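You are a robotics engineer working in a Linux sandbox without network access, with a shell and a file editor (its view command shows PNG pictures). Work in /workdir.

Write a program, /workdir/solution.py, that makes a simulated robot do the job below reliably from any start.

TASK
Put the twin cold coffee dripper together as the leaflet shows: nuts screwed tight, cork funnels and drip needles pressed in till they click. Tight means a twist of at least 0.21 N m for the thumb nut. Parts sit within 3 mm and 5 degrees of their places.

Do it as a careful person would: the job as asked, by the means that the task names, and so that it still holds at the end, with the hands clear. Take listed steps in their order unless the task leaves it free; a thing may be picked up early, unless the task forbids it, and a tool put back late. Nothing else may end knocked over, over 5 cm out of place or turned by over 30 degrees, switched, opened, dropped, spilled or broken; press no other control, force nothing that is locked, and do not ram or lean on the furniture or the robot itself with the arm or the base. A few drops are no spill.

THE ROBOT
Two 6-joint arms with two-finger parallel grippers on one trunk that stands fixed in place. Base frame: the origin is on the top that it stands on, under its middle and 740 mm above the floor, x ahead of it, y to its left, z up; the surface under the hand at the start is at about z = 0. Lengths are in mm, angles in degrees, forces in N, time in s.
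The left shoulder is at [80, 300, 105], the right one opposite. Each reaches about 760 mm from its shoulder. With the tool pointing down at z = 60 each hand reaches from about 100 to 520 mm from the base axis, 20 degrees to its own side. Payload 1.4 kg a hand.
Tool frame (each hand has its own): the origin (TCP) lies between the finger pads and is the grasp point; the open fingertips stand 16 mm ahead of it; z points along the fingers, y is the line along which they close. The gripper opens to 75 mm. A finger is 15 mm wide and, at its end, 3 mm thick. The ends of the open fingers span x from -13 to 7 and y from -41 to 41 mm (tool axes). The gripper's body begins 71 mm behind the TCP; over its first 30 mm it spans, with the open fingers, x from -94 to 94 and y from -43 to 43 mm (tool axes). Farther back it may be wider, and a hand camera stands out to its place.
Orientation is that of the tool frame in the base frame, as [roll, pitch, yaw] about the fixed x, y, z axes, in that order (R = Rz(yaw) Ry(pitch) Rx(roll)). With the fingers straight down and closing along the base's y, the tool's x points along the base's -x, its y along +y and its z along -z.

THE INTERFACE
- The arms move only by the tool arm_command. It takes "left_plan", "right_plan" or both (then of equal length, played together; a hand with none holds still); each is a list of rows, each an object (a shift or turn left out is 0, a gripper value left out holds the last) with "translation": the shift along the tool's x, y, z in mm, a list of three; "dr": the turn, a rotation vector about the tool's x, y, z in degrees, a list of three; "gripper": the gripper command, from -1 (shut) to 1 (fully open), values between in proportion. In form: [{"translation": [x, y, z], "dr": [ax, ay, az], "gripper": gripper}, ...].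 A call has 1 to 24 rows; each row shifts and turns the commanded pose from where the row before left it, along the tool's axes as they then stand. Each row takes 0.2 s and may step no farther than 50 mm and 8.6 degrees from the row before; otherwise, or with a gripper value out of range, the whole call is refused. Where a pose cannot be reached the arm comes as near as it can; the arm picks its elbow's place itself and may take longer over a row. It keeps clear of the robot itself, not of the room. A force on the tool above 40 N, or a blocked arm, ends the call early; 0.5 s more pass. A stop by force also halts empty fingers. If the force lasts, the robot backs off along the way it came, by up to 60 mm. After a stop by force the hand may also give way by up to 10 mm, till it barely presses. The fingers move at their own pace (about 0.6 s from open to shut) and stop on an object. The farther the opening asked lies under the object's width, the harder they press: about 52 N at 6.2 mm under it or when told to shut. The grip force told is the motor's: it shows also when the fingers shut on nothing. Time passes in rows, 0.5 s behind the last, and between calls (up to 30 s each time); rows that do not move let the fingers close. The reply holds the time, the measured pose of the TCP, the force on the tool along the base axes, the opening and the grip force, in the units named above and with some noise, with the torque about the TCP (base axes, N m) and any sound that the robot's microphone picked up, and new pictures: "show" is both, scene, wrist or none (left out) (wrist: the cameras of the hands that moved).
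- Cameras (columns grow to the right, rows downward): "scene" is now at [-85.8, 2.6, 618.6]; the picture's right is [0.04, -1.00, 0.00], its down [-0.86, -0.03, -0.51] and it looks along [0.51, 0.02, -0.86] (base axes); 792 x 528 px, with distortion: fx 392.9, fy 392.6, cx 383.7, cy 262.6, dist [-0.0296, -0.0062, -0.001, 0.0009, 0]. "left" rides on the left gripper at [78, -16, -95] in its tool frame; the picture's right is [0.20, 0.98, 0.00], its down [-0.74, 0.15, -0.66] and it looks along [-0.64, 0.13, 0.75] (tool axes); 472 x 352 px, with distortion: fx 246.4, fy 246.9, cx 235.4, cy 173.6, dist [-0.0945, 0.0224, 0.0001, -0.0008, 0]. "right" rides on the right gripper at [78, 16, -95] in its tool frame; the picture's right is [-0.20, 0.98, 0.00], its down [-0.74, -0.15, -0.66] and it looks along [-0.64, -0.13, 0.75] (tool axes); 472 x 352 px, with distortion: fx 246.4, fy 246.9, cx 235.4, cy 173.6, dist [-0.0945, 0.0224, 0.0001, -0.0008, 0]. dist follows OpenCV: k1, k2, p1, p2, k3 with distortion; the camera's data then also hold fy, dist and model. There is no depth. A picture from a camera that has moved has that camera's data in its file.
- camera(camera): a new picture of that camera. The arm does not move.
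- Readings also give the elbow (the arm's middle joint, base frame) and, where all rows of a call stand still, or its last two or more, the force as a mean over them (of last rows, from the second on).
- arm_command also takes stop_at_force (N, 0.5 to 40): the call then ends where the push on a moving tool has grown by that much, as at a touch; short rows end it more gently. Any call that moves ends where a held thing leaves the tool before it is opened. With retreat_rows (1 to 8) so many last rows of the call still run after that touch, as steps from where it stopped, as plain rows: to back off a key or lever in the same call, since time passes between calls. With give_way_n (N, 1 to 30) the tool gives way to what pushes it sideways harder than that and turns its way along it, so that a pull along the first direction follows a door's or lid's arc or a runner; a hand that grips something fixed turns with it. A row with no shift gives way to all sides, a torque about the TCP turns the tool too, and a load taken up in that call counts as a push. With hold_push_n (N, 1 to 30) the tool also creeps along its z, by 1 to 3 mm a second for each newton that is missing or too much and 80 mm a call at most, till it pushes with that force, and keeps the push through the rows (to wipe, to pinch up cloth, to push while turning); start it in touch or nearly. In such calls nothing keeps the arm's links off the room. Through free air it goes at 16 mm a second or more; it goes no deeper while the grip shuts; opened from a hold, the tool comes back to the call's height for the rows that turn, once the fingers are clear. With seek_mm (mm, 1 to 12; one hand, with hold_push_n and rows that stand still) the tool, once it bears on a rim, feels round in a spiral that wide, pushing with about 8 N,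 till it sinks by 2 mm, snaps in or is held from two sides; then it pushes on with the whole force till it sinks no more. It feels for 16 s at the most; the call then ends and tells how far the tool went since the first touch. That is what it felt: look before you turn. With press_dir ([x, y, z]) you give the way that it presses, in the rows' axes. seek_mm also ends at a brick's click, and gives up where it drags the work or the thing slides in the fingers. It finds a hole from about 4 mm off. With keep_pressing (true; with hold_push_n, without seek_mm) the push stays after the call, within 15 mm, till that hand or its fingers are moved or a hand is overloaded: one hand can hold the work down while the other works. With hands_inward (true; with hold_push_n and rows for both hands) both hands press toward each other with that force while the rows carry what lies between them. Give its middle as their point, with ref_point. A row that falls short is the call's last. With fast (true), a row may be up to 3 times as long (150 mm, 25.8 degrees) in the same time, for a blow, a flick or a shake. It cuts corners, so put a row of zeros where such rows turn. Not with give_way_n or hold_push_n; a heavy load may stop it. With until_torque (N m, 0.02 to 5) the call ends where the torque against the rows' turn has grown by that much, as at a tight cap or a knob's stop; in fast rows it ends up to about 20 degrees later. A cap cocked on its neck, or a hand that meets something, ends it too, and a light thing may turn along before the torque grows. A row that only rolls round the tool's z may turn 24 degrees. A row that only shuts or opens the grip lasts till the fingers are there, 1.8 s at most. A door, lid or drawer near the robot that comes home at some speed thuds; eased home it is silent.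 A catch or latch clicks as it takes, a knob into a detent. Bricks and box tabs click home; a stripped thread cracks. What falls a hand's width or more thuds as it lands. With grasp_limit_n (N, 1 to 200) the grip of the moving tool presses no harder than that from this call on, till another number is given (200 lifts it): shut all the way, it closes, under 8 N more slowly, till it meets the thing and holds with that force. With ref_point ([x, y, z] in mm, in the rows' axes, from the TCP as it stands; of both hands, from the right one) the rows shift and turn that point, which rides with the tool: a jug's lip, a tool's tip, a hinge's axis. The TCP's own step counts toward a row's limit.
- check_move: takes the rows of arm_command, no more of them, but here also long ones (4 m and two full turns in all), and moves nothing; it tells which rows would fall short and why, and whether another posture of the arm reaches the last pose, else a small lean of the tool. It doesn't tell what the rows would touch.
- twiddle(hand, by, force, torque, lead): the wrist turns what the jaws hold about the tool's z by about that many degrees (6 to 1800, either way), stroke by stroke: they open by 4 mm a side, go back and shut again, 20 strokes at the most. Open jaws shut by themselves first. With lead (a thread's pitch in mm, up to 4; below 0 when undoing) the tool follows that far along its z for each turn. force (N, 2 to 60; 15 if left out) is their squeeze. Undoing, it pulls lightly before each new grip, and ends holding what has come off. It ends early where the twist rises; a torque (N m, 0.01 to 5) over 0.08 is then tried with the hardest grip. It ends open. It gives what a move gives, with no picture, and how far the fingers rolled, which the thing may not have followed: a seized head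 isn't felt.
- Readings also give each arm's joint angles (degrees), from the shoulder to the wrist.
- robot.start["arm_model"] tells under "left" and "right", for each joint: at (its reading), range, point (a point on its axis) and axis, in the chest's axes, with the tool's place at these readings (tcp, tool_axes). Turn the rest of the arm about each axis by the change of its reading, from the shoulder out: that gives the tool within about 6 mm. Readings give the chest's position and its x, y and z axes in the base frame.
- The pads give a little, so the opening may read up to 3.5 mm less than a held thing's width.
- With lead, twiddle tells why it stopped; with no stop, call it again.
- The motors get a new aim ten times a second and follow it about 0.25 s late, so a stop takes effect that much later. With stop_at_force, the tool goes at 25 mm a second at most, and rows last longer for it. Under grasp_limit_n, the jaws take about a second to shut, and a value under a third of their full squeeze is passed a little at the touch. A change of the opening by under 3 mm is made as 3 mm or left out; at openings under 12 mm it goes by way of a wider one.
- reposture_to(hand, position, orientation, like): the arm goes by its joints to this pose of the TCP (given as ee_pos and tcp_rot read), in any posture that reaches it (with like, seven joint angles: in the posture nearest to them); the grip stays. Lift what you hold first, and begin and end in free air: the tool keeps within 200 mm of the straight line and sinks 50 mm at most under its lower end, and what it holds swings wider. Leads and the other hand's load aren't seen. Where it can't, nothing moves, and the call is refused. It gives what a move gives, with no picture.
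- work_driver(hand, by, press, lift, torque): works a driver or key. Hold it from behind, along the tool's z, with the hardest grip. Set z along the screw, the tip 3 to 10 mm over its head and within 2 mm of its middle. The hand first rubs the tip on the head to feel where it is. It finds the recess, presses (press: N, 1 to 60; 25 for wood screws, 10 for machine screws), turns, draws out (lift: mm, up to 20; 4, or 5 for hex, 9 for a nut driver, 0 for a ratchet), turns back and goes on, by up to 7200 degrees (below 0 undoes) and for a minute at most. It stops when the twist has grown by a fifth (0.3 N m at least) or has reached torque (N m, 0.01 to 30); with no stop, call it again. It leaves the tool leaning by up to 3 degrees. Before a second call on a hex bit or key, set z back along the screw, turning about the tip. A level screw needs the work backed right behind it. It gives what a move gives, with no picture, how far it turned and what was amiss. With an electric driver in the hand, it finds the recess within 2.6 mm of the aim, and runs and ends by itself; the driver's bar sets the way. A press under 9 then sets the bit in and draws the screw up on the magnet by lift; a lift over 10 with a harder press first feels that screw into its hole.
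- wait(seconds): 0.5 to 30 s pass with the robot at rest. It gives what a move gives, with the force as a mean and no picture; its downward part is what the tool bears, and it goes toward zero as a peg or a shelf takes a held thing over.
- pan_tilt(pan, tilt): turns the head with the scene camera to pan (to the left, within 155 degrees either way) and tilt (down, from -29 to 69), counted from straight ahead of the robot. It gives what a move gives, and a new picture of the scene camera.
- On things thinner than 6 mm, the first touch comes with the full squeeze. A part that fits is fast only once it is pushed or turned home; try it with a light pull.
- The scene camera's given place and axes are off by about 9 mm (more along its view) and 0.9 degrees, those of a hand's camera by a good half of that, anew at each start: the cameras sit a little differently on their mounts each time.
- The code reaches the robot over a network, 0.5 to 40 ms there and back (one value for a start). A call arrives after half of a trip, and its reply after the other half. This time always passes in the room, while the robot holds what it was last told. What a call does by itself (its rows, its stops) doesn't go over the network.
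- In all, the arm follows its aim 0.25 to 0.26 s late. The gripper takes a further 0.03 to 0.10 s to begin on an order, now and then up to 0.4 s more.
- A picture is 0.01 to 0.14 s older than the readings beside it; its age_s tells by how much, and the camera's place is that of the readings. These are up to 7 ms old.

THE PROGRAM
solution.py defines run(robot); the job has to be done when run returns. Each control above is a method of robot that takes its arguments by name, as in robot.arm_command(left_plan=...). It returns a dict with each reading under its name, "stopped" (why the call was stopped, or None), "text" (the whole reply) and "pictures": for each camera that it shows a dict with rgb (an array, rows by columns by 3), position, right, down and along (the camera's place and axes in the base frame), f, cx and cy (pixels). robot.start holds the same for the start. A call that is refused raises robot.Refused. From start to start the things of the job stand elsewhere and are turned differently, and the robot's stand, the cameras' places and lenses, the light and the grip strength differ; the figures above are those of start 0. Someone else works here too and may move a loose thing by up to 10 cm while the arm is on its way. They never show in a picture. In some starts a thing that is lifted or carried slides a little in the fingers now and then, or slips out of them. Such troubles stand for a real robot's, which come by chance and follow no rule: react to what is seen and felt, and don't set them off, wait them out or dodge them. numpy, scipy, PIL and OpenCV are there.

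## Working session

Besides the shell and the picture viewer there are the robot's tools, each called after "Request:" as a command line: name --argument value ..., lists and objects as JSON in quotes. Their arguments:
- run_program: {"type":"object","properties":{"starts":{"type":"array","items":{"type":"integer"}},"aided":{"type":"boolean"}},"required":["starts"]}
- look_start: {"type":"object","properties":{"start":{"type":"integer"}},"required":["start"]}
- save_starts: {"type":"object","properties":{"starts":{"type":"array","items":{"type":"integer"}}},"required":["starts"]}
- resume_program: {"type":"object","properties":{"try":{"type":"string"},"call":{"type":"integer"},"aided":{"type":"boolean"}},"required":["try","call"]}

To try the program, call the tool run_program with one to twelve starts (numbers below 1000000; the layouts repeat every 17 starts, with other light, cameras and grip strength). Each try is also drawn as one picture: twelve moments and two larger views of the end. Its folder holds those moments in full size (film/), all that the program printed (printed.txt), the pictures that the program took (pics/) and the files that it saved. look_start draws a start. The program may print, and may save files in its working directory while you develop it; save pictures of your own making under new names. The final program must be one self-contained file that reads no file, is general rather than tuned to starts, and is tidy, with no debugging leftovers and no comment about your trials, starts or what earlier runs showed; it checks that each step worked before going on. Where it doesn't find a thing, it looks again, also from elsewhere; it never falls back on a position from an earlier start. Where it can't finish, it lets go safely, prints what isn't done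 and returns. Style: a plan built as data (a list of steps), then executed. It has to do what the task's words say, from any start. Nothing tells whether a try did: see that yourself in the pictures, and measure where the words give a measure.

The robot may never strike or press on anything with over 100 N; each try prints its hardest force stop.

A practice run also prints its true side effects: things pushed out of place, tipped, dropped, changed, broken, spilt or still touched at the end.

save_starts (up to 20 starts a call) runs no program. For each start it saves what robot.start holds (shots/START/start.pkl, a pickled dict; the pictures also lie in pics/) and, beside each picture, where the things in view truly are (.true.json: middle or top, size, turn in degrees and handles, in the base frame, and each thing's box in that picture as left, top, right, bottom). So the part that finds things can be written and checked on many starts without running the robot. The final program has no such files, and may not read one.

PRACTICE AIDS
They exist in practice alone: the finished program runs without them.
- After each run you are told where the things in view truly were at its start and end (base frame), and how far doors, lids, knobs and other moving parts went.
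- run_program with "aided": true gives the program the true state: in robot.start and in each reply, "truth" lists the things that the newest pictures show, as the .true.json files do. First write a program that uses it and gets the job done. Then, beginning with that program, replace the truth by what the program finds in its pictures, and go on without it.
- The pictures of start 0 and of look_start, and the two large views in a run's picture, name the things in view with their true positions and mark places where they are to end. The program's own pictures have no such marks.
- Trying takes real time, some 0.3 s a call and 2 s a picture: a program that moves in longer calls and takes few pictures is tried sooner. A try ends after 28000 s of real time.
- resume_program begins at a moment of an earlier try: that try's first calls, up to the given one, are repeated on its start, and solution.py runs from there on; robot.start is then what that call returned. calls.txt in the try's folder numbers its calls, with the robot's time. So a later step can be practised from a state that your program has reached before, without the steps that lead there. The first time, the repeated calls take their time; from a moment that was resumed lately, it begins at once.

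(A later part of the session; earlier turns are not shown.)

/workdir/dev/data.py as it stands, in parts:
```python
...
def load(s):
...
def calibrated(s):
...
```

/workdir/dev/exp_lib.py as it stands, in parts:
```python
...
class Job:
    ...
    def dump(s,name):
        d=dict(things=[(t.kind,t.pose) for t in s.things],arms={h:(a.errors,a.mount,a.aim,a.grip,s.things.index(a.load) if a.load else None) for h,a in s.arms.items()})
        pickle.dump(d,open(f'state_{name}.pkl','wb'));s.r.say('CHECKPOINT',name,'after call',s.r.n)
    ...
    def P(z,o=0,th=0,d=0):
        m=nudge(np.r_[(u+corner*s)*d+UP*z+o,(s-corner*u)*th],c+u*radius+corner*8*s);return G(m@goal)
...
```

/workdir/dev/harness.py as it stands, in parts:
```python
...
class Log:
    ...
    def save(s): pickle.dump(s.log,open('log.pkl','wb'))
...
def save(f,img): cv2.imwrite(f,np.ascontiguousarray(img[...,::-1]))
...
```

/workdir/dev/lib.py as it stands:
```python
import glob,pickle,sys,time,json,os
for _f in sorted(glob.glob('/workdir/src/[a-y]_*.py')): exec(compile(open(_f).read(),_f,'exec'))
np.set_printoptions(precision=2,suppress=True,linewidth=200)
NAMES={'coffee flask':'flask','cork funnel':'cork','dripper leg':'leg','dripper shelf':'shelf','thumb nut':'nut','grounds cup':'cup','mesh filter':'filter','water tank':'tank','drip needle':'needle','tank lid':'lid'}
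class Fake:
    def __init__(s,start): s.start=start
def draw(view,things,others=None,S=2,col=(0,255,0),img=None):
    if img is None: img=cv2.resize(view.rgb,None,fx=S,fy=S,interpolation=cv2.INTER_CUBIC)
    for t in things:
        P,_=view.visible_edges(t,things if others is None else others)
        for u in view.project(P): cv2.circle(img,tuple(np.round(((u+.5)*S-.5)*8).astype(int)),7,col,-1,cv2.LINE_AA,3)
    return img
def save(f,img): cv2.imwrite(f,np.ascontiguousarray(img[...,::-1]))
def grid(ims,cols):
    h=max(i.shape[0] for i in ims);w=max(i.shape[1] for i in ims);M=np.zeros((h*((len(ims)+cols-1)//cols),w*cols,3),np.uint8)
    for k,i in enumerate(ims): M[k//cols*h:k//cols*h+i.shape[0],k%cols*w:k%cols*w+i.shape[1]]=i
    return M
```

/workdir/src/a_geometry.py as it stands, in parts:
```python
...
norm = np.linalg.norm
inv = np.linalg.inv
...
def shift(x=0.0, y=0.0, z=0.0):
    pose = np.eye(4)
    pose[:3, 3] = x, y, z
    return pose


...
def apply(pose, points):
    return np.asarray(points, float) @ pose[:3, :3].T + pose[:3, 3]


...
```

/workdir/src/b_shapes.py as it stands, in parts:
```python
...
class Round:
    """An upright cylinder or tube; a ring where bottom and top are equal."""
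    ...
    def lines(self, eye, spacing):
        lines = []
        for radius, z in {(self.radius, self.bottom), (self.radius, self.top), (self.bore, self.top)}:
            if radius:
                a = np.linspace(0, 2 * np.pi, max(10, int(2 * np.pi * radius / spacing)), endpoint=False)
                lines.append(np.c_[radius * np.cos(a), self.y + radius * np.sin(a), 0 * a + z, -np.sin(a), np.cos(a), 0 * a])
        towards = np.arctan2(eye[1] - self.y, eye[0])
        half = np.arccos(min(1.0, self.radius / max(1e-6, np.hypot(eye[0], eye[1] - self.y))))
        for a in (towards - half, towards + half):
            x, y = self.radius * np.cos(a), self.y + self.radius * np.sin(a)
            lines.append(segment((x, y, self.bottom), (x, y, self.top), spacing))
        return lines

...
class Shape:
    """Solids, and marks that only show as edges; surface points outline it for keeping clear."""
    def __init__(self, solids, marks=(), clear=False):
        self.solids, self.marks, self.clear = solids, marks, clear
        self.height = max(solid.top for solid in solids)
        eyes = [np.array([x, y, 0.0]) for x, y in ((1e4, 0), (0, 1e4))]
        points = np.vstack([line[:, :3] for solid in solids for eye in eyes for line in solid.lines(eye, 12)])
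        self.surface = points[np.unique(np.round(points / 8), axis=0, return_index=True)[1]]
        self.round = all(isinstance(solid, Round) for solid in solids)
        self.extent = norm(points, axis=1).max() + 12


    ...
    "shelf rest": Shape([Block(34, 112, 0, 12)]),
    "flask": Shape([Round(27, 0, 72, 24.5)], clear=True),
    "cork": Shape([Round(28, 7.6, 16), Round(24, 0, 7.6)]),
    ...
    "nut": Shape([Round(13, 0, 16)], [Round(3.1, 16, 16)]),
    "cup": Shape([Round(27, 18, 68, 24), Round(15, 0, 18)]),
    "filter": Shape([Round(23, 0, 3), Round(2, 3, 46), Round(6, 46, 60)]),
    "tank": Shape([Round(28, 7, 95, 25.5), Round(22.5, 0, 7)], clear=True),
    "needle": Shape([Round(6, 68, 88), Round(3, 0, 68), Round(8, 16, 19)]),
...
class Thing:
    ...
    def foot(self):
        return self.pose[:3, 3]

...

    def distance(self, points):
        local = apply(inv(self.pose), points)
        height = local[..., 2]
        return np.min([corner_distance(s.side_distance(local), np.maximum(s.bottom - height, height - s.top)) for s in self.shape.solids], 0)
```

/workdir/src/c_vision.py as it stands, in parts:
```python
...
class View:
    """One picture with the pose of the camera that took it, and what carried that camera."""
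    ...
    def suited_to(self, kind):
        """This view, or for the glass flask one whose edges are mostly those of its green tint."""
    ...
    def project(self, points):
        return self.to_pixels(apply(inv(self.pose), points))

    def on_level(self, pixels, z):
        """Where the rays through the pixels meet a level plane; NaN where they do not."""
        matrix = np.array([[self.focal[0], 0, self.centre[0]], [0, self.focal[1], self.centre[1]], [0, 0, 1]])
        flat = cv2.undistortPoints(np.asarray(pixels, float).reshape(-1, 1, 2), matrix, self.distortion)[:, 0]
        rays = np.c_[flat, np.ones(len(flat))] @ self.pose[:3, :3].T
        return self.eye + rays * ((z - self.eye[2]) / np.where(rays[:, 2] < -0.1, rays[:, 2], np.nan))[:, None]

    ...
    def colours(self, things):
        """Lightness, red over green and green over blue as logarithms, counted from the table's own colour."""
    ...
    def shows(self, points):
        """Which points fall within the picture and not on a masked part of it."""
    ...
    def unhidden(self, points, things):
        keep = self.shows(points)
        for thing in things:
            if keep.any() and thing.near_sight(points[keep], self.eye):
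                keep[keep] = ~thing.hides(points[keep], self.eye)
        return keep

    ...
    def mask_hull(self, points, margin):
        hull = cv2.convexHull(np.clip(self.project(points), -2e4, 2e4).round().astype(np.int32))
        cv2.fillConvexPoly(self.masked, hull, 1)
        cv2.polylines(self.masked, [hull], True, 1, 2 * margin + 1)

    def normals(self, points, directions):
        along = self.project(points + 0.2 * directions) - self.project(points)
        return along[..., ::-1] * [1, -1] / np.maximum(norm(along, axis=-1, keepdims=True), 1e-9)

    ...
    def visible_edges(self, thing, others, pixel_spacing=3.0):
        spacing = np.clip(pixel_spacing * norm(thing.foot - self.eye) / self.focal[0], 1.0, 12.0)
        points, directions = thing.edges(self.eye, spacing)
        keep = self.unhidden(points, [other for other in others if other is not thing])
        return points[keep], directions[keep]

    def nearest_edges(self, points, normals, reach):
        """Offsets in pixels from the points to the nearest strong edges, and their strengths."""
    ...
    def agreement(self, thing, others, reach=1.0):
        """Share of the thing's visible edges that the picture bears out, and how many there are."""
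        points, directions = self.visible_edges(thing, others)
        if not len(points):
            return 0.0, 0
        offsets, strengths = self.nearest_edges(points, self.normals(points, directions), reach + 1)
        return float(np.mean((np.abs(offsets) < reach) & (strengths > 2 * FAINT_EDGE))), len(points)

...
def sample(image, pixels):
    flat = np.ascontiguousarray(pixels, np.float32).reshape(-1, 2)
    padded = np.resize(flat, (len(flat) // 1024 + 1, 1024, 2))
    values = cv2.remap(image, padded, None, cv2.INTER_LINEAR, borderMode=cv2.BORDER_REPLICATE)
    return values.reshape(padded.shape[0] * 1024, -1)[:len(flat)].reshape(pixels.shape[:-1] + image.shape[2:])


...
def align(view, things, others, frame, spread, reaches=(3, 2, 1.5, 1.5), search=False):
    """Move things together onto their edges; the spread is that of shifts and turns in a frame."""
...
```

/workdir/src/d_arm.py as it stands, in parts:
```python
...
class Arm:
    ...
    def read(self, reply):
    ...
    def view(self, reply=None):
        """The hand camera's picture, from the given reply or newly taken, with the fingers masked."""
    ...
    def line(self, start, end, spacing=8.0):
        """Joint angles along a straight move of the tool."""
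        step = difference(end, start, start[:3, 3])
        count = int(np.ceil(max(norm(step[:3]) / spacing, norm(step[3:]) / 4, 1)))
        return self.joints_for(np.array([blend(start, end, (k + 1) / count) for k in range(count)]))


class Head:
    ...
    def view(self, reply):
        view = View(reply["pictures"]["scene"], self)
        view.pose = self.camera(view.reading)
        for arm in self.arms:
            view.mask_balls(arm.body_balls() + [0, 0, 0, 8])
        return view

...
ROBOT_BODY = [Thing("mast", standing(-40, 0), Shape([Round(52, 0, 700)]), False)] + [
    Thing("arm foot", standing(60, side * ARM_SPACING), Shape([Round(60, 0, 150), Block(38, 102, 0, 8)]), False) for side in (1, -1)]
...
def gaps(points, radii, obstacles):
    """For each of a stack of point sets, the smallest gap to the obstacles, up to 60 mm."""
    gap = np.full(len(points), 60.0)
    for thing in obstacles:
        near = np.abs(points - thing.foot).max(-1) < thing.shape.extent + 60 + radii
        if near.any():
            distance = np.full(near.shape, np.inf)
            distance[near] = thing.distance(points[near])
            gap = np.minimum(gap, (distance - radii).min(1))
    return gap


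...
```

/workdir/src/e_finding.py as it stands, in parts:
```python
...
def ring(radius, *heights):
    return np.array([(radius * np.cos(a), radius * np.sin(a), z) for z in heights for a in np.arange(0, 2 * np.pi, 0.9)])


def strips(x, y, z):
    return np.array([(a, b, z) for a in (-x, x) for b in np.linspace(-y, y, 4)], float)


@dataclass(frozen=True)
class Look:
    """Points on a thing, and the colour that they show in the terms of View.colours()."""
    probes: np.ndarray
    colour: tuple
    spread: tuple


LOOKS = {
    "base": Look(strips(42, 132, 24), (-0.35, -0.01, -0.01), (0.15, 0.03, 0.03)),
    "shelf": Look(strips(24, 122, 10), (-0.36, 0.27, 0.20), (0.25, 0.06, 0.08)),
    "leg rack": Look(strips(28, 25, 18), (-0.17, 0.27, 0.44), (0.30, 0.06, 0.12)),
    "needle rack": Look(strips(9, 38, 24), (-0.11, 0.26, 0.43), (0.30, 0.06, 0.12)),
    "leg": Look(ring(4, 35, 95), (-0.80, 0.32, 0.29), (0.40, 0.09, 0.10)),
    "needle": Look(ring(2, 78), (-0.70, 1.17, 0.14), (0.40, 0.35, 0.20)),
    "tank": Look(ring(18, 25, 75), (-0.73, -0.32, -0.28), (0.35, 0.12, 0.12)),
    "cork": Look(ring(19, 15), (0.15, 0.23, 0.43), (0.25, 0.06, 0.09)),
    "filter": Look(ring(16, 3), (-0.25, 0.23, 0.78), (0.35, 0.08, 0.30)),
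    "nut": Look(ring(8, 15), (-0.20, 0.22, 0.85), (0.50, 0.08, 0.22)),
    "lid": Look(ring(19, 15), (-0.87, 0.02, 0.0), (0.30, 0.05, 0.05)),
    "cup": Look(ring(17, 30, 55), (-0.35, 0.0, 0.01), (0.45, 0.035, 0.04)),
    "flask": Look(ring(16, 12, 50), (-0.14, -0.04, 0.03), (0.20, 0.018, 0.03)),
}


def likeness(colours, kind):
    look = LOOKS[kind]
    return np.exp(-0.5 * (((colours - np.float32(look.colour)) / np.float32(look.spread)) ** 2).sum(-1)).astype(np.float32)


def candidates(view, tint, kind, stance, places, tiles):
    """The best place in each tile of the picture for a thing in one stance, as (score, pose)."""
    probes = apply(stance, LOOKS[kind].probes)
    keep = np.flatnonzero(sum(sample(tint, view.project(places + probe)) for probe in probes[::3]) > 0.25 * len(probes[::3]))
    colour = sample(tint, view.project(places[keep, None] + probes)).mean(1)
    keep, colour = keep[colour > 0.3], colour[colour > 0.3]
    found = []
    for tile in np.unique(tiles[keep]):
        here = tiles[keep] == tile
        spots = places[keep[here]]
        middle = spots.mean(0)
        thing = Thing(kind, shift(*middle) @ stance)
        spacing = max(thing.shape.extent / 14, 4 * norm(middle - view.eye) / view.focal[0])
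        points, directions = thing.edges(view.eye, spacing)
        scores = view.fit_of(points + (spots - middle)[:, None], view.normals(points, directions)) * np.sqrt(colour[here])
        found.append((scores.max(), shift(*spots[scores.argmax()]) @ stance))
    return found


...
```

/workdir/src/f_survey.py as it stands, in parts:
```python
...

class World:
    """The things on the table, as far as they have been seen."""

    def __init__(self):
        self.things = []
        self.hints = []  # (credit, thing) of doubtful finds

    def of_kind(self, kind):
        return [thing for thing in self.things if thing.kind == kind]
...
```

```bash
cd /workdir && cat > /tmp/m.py <<'E'
exec(open('/workdir/dev/data.py').read())
R=[]
for s in map(int,sys.argv[2:]):
    arms,head,TT,V=calibrated(s)
    for v in V[:1]+V[4:]:
        c=v.colours(TT)
        for t in TT:
            if t.kind not in LOOKS: continue
            pr=apply(t.pose,LOOKS[t.kind].probes);sh=v.unhidden(pr,[x for x in TT if x is not t])
            if sh.mean()<.7: continue
            u=copy(t);w=v.suited_to(t.kind);O=[x for x in TT if x is not t];align(w,[u],O,shift(*u.foot),[3,3,1,0,0,0],(4,3,2,1.5))
            R.append((s,t.kind,v.carrier is head,norm(v.eye-t.foot),np.median(sample(c,v.project(apply(u.pose,LOOKS[t.kind].probes)[sh])),0),w.agreement(u,O)[0]))
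pickle.dump(R,open(f'/tmp/col{sys.argv[1]}.pkl','wb'))
E
export OMP_NUM_THREADS=1 OPENBLAS_NUM_THREADS=1; python3 /tmp/m.py a 0 1 2 3 4 5 6 7 8 & python3 /tmp/m.py b 9 10 11 12 13 14 15 16; wait
cat > /tmp/n.py <<'E'
import pickle,numpy as np
np.set_printoptions(precision=2,suppress=True,linewidth=200)
R=pickle.load(open('/tmp/cola.pkl','rb'))+pickle.load(open('/tmp/colb.pkl','rb'))
for k in sorted({r[1] for r in R}):
    for sc in (True,False):
        X=np.array([np.r_[r[4],r[5]] for r in R if r[1]==k and r[2]==sc]);P=np.percentile(X,[0,5,50,95,100],axis=0)
        print(f'{k[:8]:8s}','S' if sc else 'W',f'{len(X):3d}',*[P[:,i] for i in range(3)],P[:3,3])
E
python3 /tmp/n.py
```

```text
base     S  17 [-0.48 -0.45 -0.42 -0.37 -0.36] [-0.02 -0.02 -0.01 -0.01 -0.01] [-0.01 -0.01 -0.01 -0.    0.  ] [0.82 0.85 0.94]
base     W  92 [-0.53 -0.52 -0.41 -0.31 -0.26] [-0.02 -0.01 -0.01 -0.01 -0.  ] [-0.01 -0.01 -0.01  0.    0.01] [0.78 0.85 0.95]
cork     S  32 [-0.07 -0.03  0.1   0.17  0.18] [0.22 0.22 0.23 0.24 0.25] [0.41 0.41 0.43 0.45 0.45] [0.71 0.72 0.88]
cork     W 107 [-0.33 -0.15  0.07  0.2   0.23] [0.22 0.23 0.24 0.26 0.27] [0.39 0.42 0.44 0.45 0.47] [0.42 0.6  0.87]
cup      S  32 [-0.55 -0.53 -0.44  0.09  0.34] [-0.01 -0.    0.    0.02  0.03] [-0.01 -0.    0.01  0.03  0.04] [0.56 0.6  0.67]
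cup      W  81 [-1.26 -0.68 -0.39  0.51  0.68] [-0.03 -0.01  0.    0.03  0.05] [-0.02 -0.01  0.01  0.03  0.06] [0.36 0.45 0.71]
filter   S  32 [-0.56 -0.48 -0.31 -0.21 -0.15] [0.21 0.21 0.22 0.24 0.24] [0.67 0.72 0.82 0.87 0.89] [0.81 0.86 0.96]
filter   W 117 [-0.72 -0.58 -0.29  0.24  0.53] [0.04 0.11 0.23 0.25 0.26] [0.07 0.2  0.85 0.92 0.96] [0.21 0.66 0.93]
flask    S  31 [-0.43 -0.28 -0.2  -0.06  0.  ] [-0.05 -0.05 -0.04 -0.02 -0.02] [0.02 0.02 0.03 0.04 0.05] [0.31 0.44 0.59]
flask    W  84 [-0.38 -0.33 -0.19  0.02  0.23] [-0.05 -0.05 -0.04 -0.01  0.02] [0.01 0.02 0.03 0.04 0.06] [0.22 0.33 0.52]
leg      S  34 [-1.14 -1.11 -1.03 -0.87 -0.85] [0.26 0.29 0.32 0.36 0.36] [0.23 0.24 0.29 0.33 0.34] [0.73 0.77 0.88]
leg      W 132 [-1.69 -1.35 -1.08 -0.8  -0.51] [0.22 0.26 0.33 0.37 0.41] [0.19 0.23 0.31 0.4  0.45] [0.41 0.64 0.8 ]
leg rack S  17 [-0.32 -0.3  -0.22 -0.19 -0.17] [0.26 0.26 0.27 0.28 0.28] [0.44 0.44 0.45 0.46 0.47] [0.86 0.88 0.92]
leg rack W  66 [-0.48 -0.25 -0.18 -0.09 -0.07] [0.24 0.25 0.27 0.28 0.29] [0.38 0.38 0.43 0.47 0.47] [0.78 0.81 0.94]
lid      S  34 [-1.28 -1.1  -0.92 -0.71 -0.66] [-0.    0.    0.02  0.03  0.04] [-0.02 -0.01  0.    0.02  0.02] [0.91 0.92 0.97]
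lid      W 109 [-1.28 -1.12 -0.87 -0.54 -0.44] [-0.    0.    0.02  0.03  0.04] [-0.01 -0.01  0.    0.02  0.03] [0.54 0.78 0.93]
needle   S  34 [-1.01 -0.98 -0.89 -0.83 -0.81] [1.16 1.16 1.2  1.25 1.28] [0.08 0.1  0.14 0.18 0.18] [0.84 0.88 0.91]
needle   W  72 [-1.53 -1.33 -1.01 -0.46  0.  ] [0.   0.8  1.17 1.25 1.27] [0.02 0.06 0.14 0.18 0.21] [0.22 0.51 0.85]
needle r S  17 [-0.24 -0.23 -0.17 -0.14 -0.13] [0.25 0.25 0.27 0.28 0.28] [0.41 0.42 0.43 0.45 0.45] [0.87 0.87 0.93]
needle r W  41 [-0.55 -0.5  -0.19  0.05  0.19] [0.21 0.21 0.27 0.3  0.3 ] [0.28 0.32 0.41 0.5  0.51] [0.77 0.88 0.96]
nut      S  31 [-0.66 -0.66 -0.15 -0.    0.2 ] [0.08 0.21 0.23 0.26 0.27] [0.74 0.81 0.87 0.93 0.97] [0.83 0.84 0.9 ]
nut      W 120 [-0.85 -0.7  -0.06  0.45  0.56] [-0.04 -0.01  0.22  0.27  0.3 ] [0.26 0.41 0.88 0.99 1.09] [0.47 0.77 0.87]
shelf    S  17 [-0.5  -0.47 -0.43 -0.38 -0.38] [0.26 0.26 0.27 0.27 0.28] [0.19 0.19 0.2  0.21 0.22] [0.8  0.84 0.93]
shelf    W  61 [-0.73 -0.68 -0.31 -0.21 -0.18] [0.16 0.18 0.2  0.29 0.3 ] [0.1  0.11 0.13 0.23 0.26] [0.73 0.75 0.84]
tank     S  35 [-0.91 -0.86 -0.8  -0.65 -0.02] [-0.39 -0.37 -0.33 -0.29 -0.  ] [-0.34 -0.34 -0.29 -0.25 -0.  ] [0.06 0.64 0.76]
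tank     W  58 [-0.94 -0.87 -0.74 -0.43  0.16] [-0.41 -0.39 -0.34 -0.21  0.  ] [-0.4  -0.37 -0.31 -0.23 -0.  ] [0.04 0.4  0.71]
```

```bash
cd /workdir && cat > /tmp/m.py <<'E'
exec(open('/workdir/dev/data.py').read())
ims=[]
for s in (0,2,6,7,12,15):
    arms,head,TT,V=calibrated(s);v=V[0]
    for t in TT:
        if t.kind!='cup': continue
        O=[x for x in TT if x is not t];align(v,[t],O,shift(*t.foot),[3,3,0,0,0,0],(4,3,2,1.5));S=5
        P,D=v.visible_edges(t,O,2);off,st=v.nearest_edges(P,v.normals(P,D),2)
        a=cv2.resize(v.rgb,None,fx=S,fy=S,interpolation=cv2.INTER_CUBIC);b=a.copy()
        for u,o,x in zip(v.project(P),off,st): cv2.circle(b,tuple(np.round(((u+.5)*S-.5)*8).astype(int)),12,(0,255,0) if abs(o)<1 and x>1.4 else (255,0,0),-1,cv2.LINE_AA,3)
        c=v.project(t.foot+[0,0,35]).astype(int)
        cr=lambda im:np.pad(im,((200,200),(200,200),(0,0)))[c[1]*S+70:c[1]*S+330,c[0]*S+70:c[0]*S+330]
        ims.append(np.vstack([cr(a),cr(b)]))
save('/tmp/a.png',grid(ims,6))
E
python3 /tmp/m.py
```

```text
(no output)
```

View /tmp/a.png

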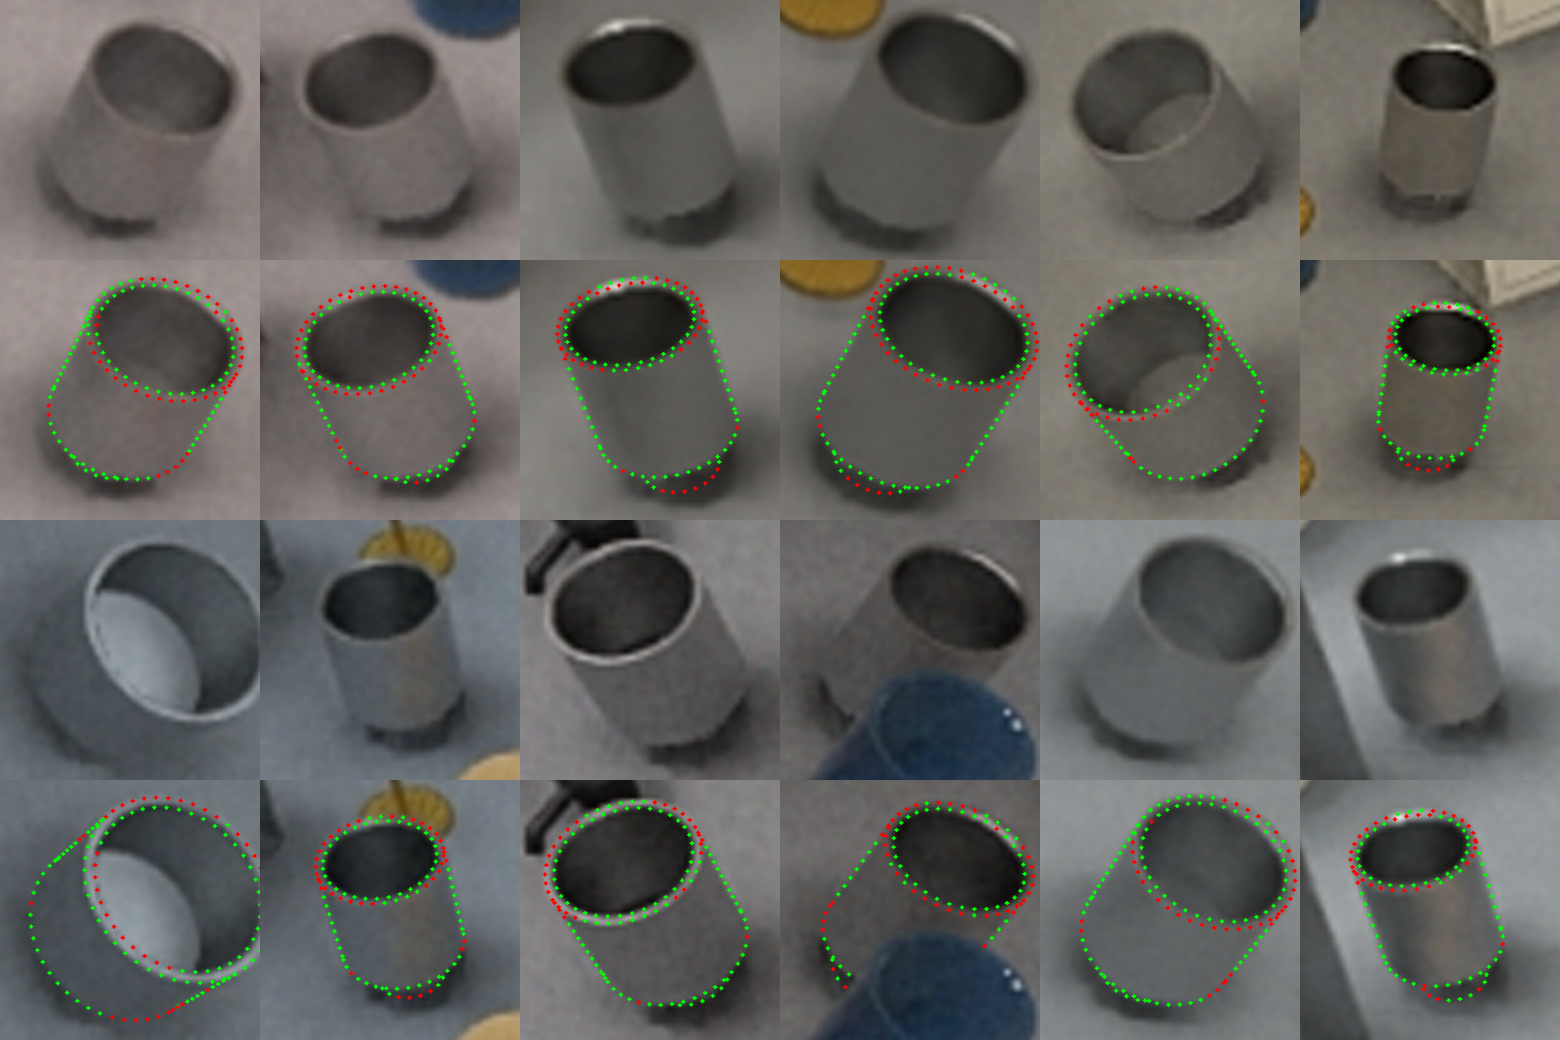

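```bash
cd /workdir && python3 - <<'E'
p='src/b_shapes.py';s=open(p).read()
s=s.replace('''        lines = []
        for radius, z in {(self.radius, self.bottom), (self.radius, self.top), (self.bore, self.top)}:
            if radius:
''','''        thin = self.bore and self.radius - self.bore < spacing  # the rim shows as one edge
        lines = []
        for radius, z in {(self.radius, self.bottom), (0 if thin else self.radius, self.top), (self.bore, self.top)}:
            if radius:
''')
s=s.replace('''Shape([Round(27, 0, 72, 24.5)], clear=True)''','''Shape([Round(27, 0, 72)], clear=True)''')
s=s.replace('''Round(15, 0, 18)''','''Round(17, 0, 18)''')
s=s.replace('''Shape([Round(28, 7, 95, 25.5), Round(22.5, 0, 7)], clear=True)''','''Shape([Round(28, 7, 95), Round(22.5, 0, 7)], clear=True)''')
s=s.replace('''        eyes = [np.array([x, y, 0.0]) for x, y in ((1e4, 0), (0, 1e4))]
        points = np.vstack([line[:, :3] for solid in solids for eye in eyes for line in solid.lines(eye, 12)])
''','''        eyes = [np.array([x, y, 0.0]) for x, y in ((1e4, 0), (0, 1e4))]
        points = np.vstack([line[:, :3] for solid in solids for eye in eyes for line in solid.lines(eye, 12)])
''')
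s=s.replace('''    def distance(self, points):
        local = apply(inv(self.pose), points)
''','''    def near(self, points, reach):
        return np.abs(points - self.foot).max(-1) < self.shape.extent + reach

    def distance(self, points):
        local = apply(inv(self.pose), points)
''')
open(p,'w').write(s)
p='src/d_arm.py';s=open(p).read()
s=s.replace("near = np.abs(points - thing.foot).max(-1) < thing.shape.extent + 60 + radii","near = thing.near(points, 60 + radii)")
open(p,'w').write(s)
p='src/e_finding.py';s=open(p).read()
a=s.index('@dataclass(frozen=True)\nclass Look');b=s.index('def candidates')
s=s[:a]+'''@dataclass(frozen=True)
class Look:
    """Points on a thing, and the colour that they show in the terms of View.colours()."""
    probes: np.ndarray
    colour: tuple
    spread: tuple
    brass: bool = False


BRASS_GLINT = (0.45, 0.08, 0.45), (0.25, 0.12, 0.25)
LOOKS = {
    "base": Look(strips(42, 132, 24), (-0.41, -0.01, -0.01), (0.15, 0.03, 0.03)),
    "shelf": Look(strips(24, 122, 10), (-0.38, 0.24, 0.17), (0.25, 0.07, 0.08)),
    "leg rack": Look(strips(28, 25, 18), (-0.20, 0.27, 0.44), (0.30, 0.06, 0.12)),
    "needle rack": Look(strips(9, 38, 24), (-0.17, 0.27, 0.43), (0.30, 0.06, 0.12)),
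    "leg": Look(ring(4, 35, 95), (-1.05, 0.32, 0.30), (0.45, 0.09, 0.10)),
    "needle": Look(ring(2, 78), (-0.90, 1.17, 0.14), (0.50, 0.35, 0.20)),
    "tank": Look(ring(18, 25, 75), (-0.75, -0.33, -0.29), (0.35, 0.12, 0.12)),
    "cork": Look(ring(19, 15), (0.07, 0.235, 0.435), (0.25, 0.05, 0.07)),
    "filter": Look(ring(16, 3), (-0.30, 0.23, 0.82), (0.35, 0.07, 0.25), brass=True),
    "nut": Look(ring(8, 15), (-0.20, 0.22, 0.87), (0.55, 0.08, 0.22), brass=True),
    "lid": Look(ring(19, 15), (-0.88, 0.02, 0.0), (0.35, 0.05, 0.05)),
    "cup": Look(ring(17, 30, 55), (-0.30, 0.008, 0.01), (0.70, 0.025, 0.035)),
    "flask": Look(ring(16, 12, 50), (-0.17, -0.038, 0.03), (0.25, 0.02, 0.025)),
}


def likeness(colours, kind):
    look = LOOKS[kind]
    shades = [(look.colour, look.spread)] + [BRASS_GLINT] * look.brass
    return np.exp(-0.5 * np.min([(((colours - np.float32(mean)) / np.float32(spread)) ** 2).sum(-1) for mean, spread in shades], 0))


'''+s[b:]
open(p,'w').write(s)
E
cat > /tmp/m.py <<'E'
exec(open('/workdir/dev/data.py').read())
def bare(view,colours):
    smooth=cv2.GaussianBlur(colours,(0,0),1.5)
    light,rg,gb=cv2.split(smooth)
    edges=norm(cv2.GaussianBlur(view.grain,(0,0),1.2),axis=2)
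    odd=(np.abs(rg)>.035)|(np.abs(gb)>.045)|(gb-rg>.04)|(light<-.6)|(light>.4)
    return odd,edges>.3
ims=[]
for s,i in ((0,0),(6,0),(7,0),(12,0),(0,4),(0,7),(6,5),(7,8),(12,4),(13,6)):
    arms,head,TT,V=calibrated(s);v=V[i];o,e=bare(v,v.colours(TT));im=v.rgb.copy();im[o]=im[o]//2+np.uint8([120,0,0]);im[e]=im[e]//2+np.uint8([0,0,120]);im[v.masked>0]//=3;ims.append(im)
a=grid(ims[:4],2);b=grid(ims[4:],3);save('/tmp/a.png',np.vstack([a,np.pad(b,((0,0),(0,a.shape[1]-b.shape[1]),(0,0)))]))
E
python3 /tmp/m.py
```

```text
(no output)
```

View /tmp/a.png

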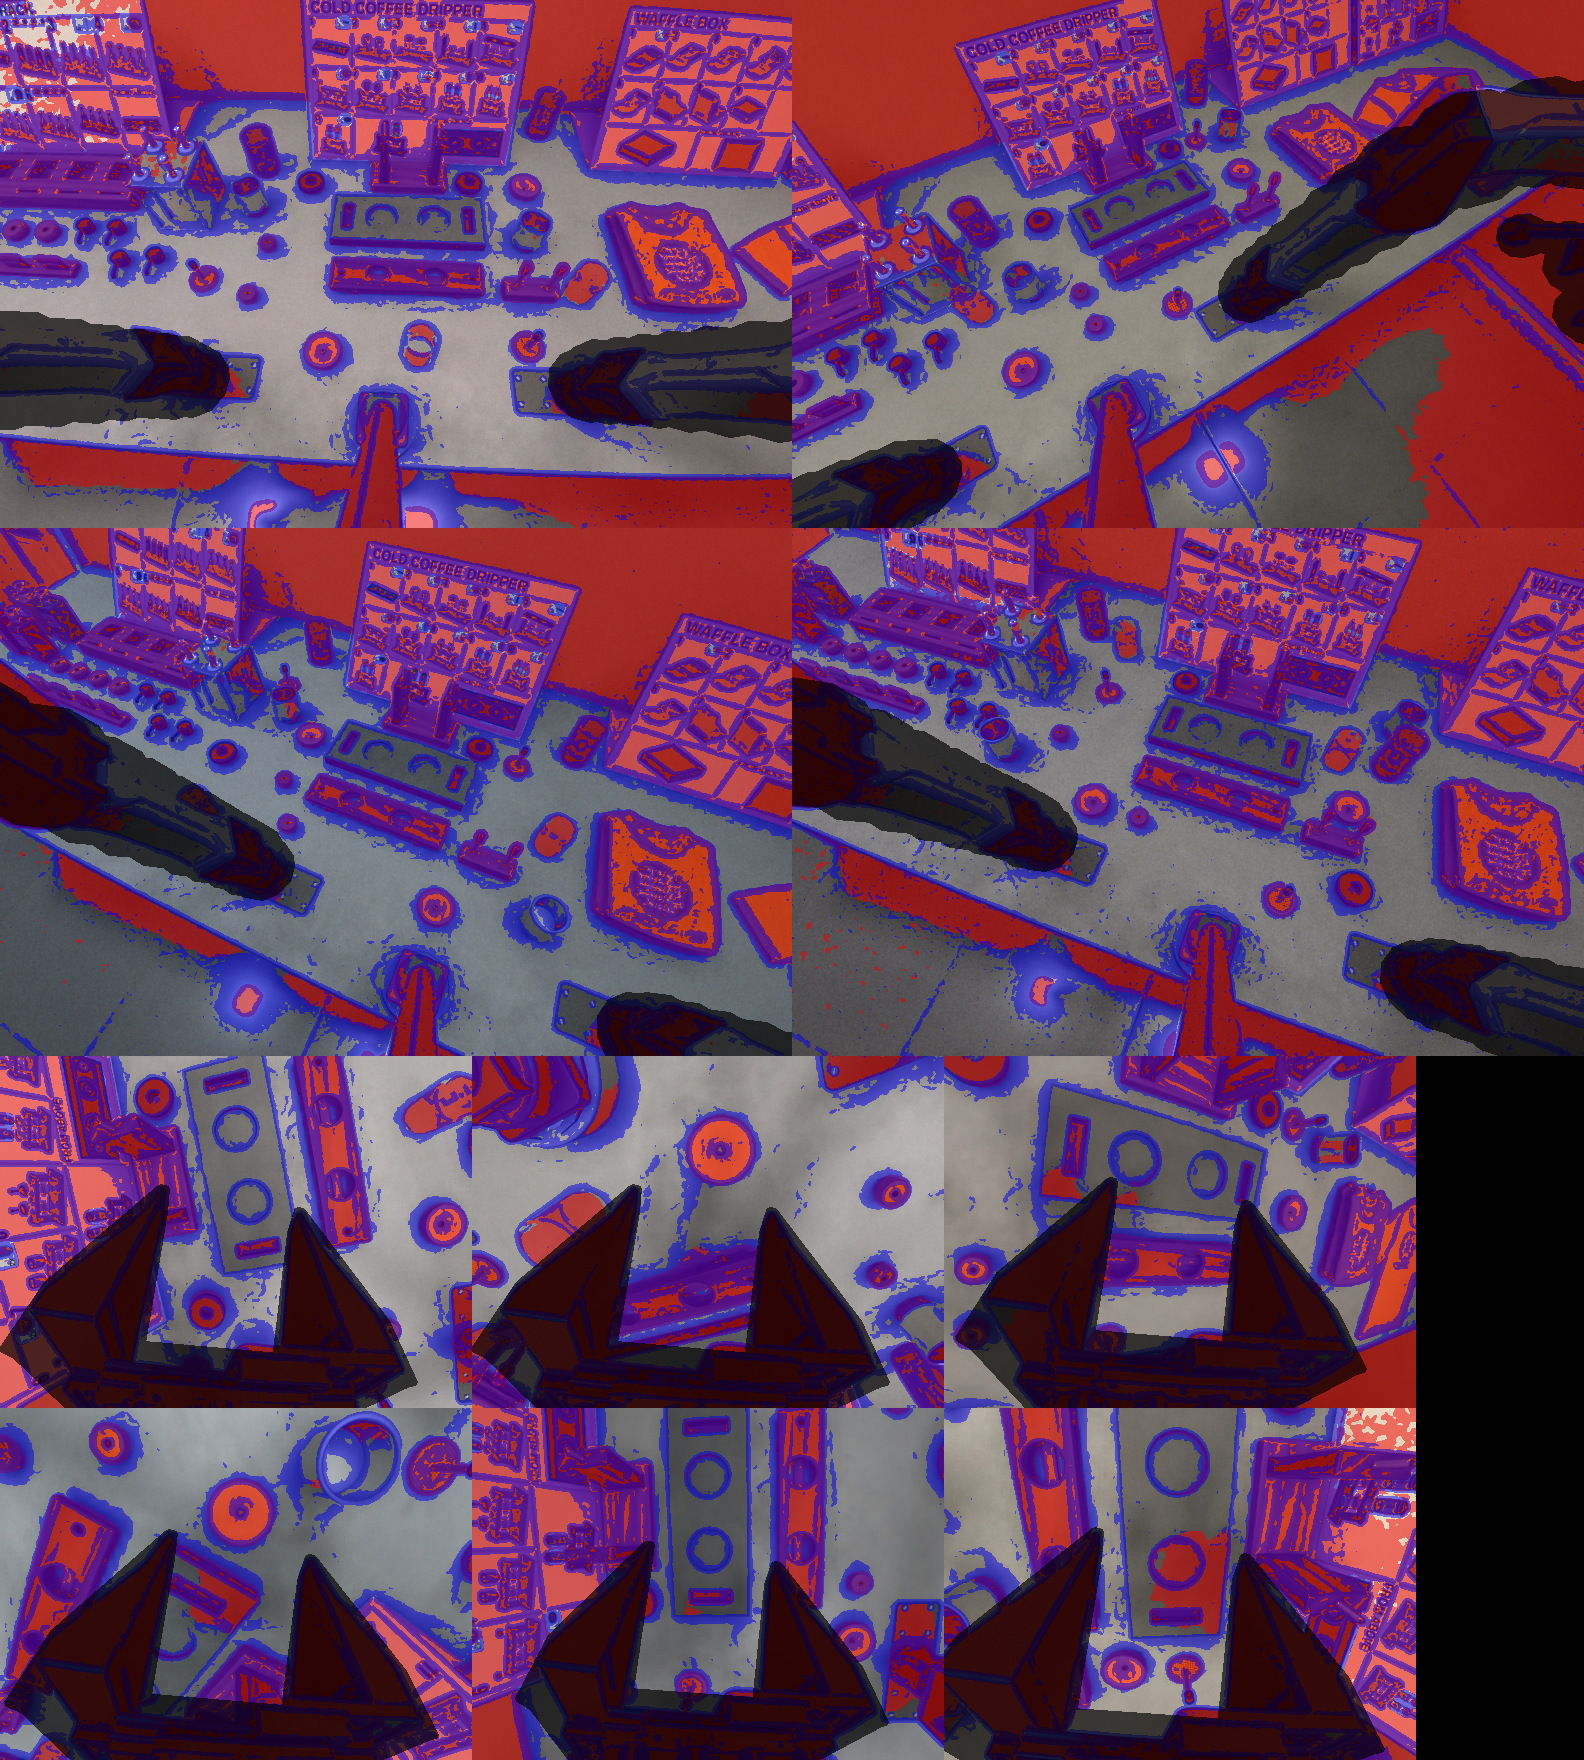

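```bash
cd /workdir && python3 - <<'E'
p='src/f_survey.py';s=open(p).read()
a=s.index('class World:')
s=s[:a]+'''def bare_table(view, things):
    """Which pixels show nothing but the table, and which tell nothing because something known is in front."""
    light, red, blue = cv2.split(cv2.GaussianBlur(view.colours(things), (0, 0), 1.5))
    odd = (np.abs(red) > 0.04) | (np.abs(blue) > 0.05) | (blue - red > 0.04) | (light < -0.7) | (light > 0.4)
    odd |= norm(cv2.GaussianBlur(view.grain, (0, 0), 1.0), axis=2) > 0.5
    known = copy(view)
    known.masked = view.masked.copy()
    for thing in things + ROBOT_BODY[1:]:
        known.mask_hull(apply(thing.pose, thing.shape.surface), 7)
    covered = known.masked > 0
    disc = cv2.getStructuringElement(cv2.MORPH_ELLIPSE, (15, 15))
    wide = cv2.morphologyEx(np.uint8(~odd | covered), cv2.MORPH_OPEN, disc)
    return (cv2.dilate(wide, np.ones((5, 5))) > 0) & ~covered, covered


class Clutter:
    """Whatever else stands on the table: columns on the places that are not bare, up to where the table shows past them."""

    CELL, CORNER, COUNT = 10.0, np.array([0.0, -900.0, 0.0]), (86, 181, 46)
    LOW, BACK = 210.0, 520.0  # only at the back of the table, where the leaflets stand, are things taken to be higher than this

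    def __init__(self, views, things):
        points = self.CORNER + self.CELL * np.moveaxis(np.indices(self.COUNT), 0, -1)
        clear, seen = np.zeros((2, *self.COUNT), bool)
        for view in views:
            bare, covered = bare_table(view, things)
            pixels, shown = view.project(points), view.shows(points)
            clear |= shown & (sample(np.float32(bare), pixels) > 0.5)
            seen |= shown & (sample(np.float32(covered), pixels) < 0.5)
        floor, height = points[:, :, 0], points[..., 2]
        taken = seen[..., 0] & ~clear[..., 0] & (floor[..., 0] > 30)
        taken |= ndimage.binary_closing(taken, np.ones((9, 9))) & ~clear[..., 0] & (floor[..., 0] > self.BACK)
        solid = taken[..., None] & (np.cumsum(clear, -1) == 0) & ((height <= self.LOW) | (points[..., 0] > self.BACK))
        self.heights = self.CELL * solid.sum(-1)
        self.field = self.CELL * (ndimage.distance_transform_edt(~solid) - ndimage.distance_transform_edt(solid))

    def distance(self, points):
        index = np.moveaxis((points - self.CORNER) / self.CELL, -1, 0)
        return ndimage.map_coordinates(self.field, index, order=1, mode="nearest") - self.CELL / 2

    def near(self, points, reach):
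        return points[..., 0] > 0


'''+s[a:]
open(p,'w').write(s)
E
cat > /tmp/m.py <<'E'
exec(open('/workdir/dev/data.py').read())
ims=[]
for s in (0,6,7,12,3,2):
    arms,head,TT,V=calibrated(s);t0=time.time()
    C=Clutter([V[0],V[1 if TT[0].foot[1]>0 else 2]],TT);print(time.time()-t0)
    im=cv2.applyColorMap(np.uint8(C.heights/460*255),cv2.COLORMAP_TURBO)[...,::-1].copy();im[C.heights==0]=255
    im=cv2.resize(im,None,fx=4,fy=4,interpolation=cv2.INTER_NEAREST)
    for t in TT+ROBOT_BODY:
        for p in apply(t.pose,t.shape.surface): cv2.circle(im,(int((p[1]+905)*.4),int((p[0]+5)*.4)),1,(0,0,0),-1)
    ims.append(im[::-1,::-1])
save('/tmp/a.png',grid(ims,2))
E
python3 /tmp/m.py
```

```text
0.5166058540344238
0.5432965755462646
0.46659398078918457
0.5081372261047363
0.42527318000793457
0.48674678802490234
```

View /tmp/a.png

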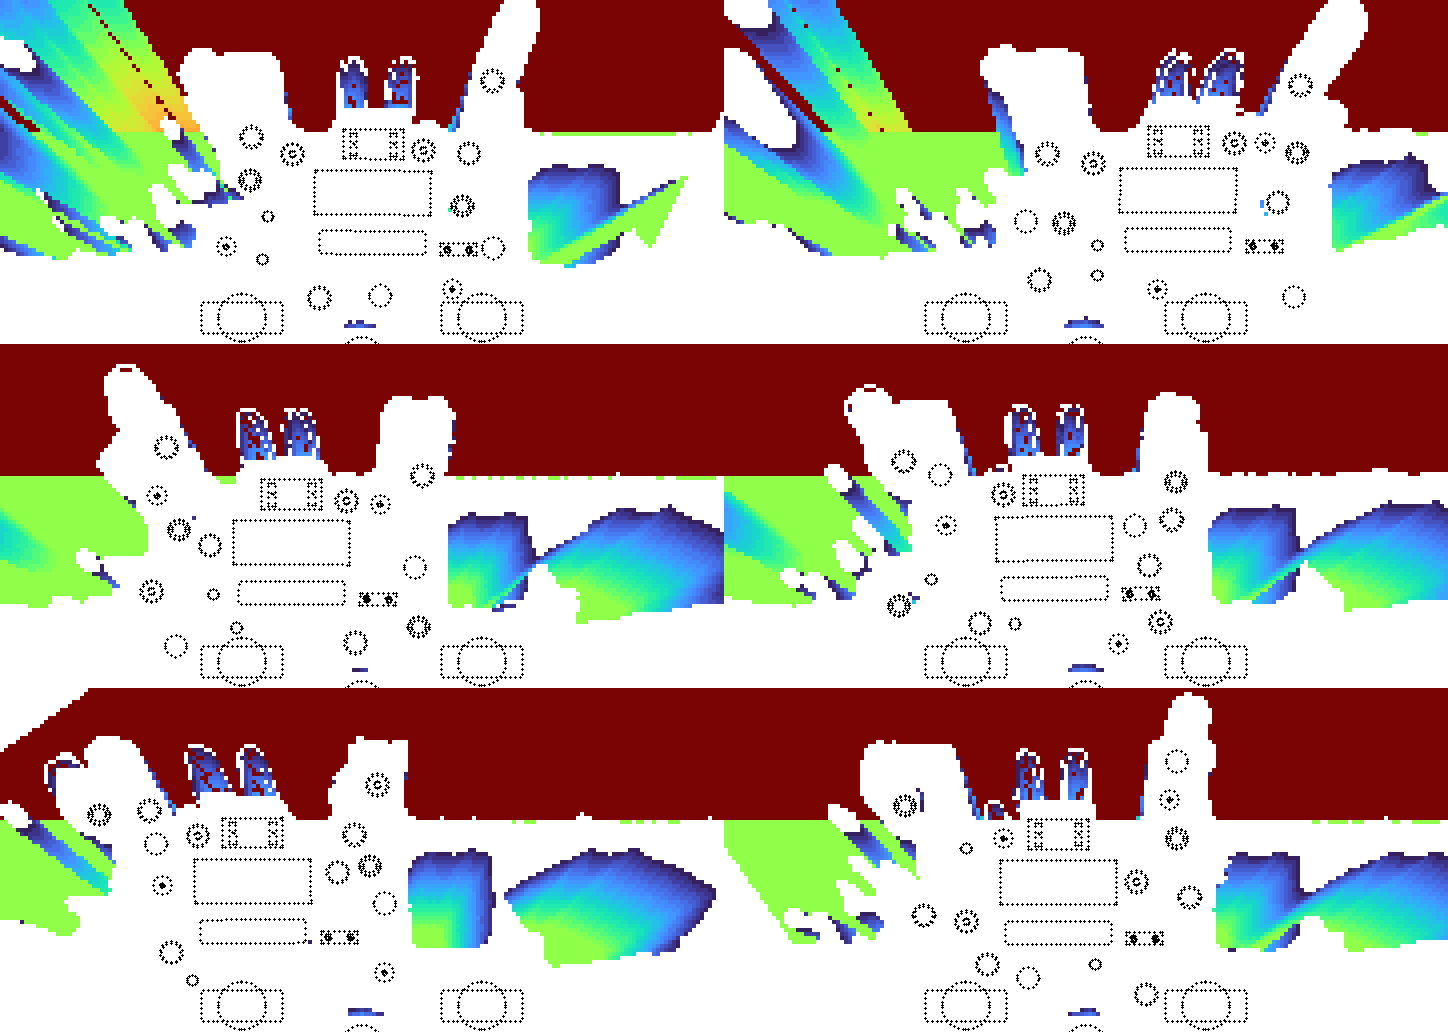

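```bash
cd /workdir && cat > /tmp/m.py <<'E'
exec(open('/workdir/dev/data.py').read())
arms,head,TT,V=calibrated(12);v=V[0];b=TT[0].foot;print(b)
P=v.on_level(np.array([(420,322),(502,344),(555,270),(735,260),(1118,358),(1297,410),(1305,510),(1310,712),(1545,778)])/2,0)-b+[370,0,0];print(P)
for z in (100,110,120,130): print(z,(v.on_level(np.array([(372,226),(470,252),(530,178)])/2,z)-b+[370,0,0])[:,:2].ravel())
for z in (150,170,190): print(z,(v.on_level(np.array([(385,172),(428,125),(487,138),(443,186)])/2,z)-b+[370,0,0])[:,:2].ravel(), (v.on_level(np.array([(400,210),(440,165),(495,180),(457,228)])/2,120)-b+[370,0,0])[:,:2].ravel())
for z in (220,250,280,310): print(z,(v.on_level(np.array([(1255,30),(1478,86)])/2,z)-b+[370,0,0])[:,:2].ravel())
E
python3 /tmp/m.py
```

```text
[368.24  79.53  -0.  ]
[[ 334.2   485.12    0.  ]
 [ 337.87  389.01    0.  ]
 [ 452.44  388.16    0.  ]
 [ 537.31  209.53    0.  ]
 [ 548.33 -211.34    0.  ]
 [ 546.67 -392.92    0.  ]
 [ 426.14 -404.04    0.  ]
 [ 225.94 -414.83    0.  ]
 [ 235.22 -604.63    0.  ]]
100 [355.52 511.3  357.44 403.68 471.23 402.59]
110 [346.89 500.6  348.77 395.02 460.4  393.95]
120 [338.26 489.9  340.1  386.37 449.58 385.31]
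130 [329.63 479.19 331.44 377.71 438.75 376.68]
150 [378.15 488.72 451.97 489.72 454.21 425.96 379.76 427.83] [366.14 477.74 435.97 477.75 435.09 415.55 363.44 414.14]
170 [358.13 466.02 428.86 466.98 431.01 405.89 359.68 407.69] [366.14 477.74 435.97 477.75 435.09 415.55 363.44 414.14]
190 [338.12 443.32 405.75 444.24 407.8  385.83 339.59 387.54] [366.14 477.74 435.97 477.75 435.09 415.55 363.44 414.14]
220 [ 783.68 -225.49  780.84 -430.14]
250 [ 718.61 -212.77  715.99 -402.35]
280 [ 653.55 -200.05  651.13 -374.55]
310 [ 588.48 -187.33  586.28 -346.75]
```

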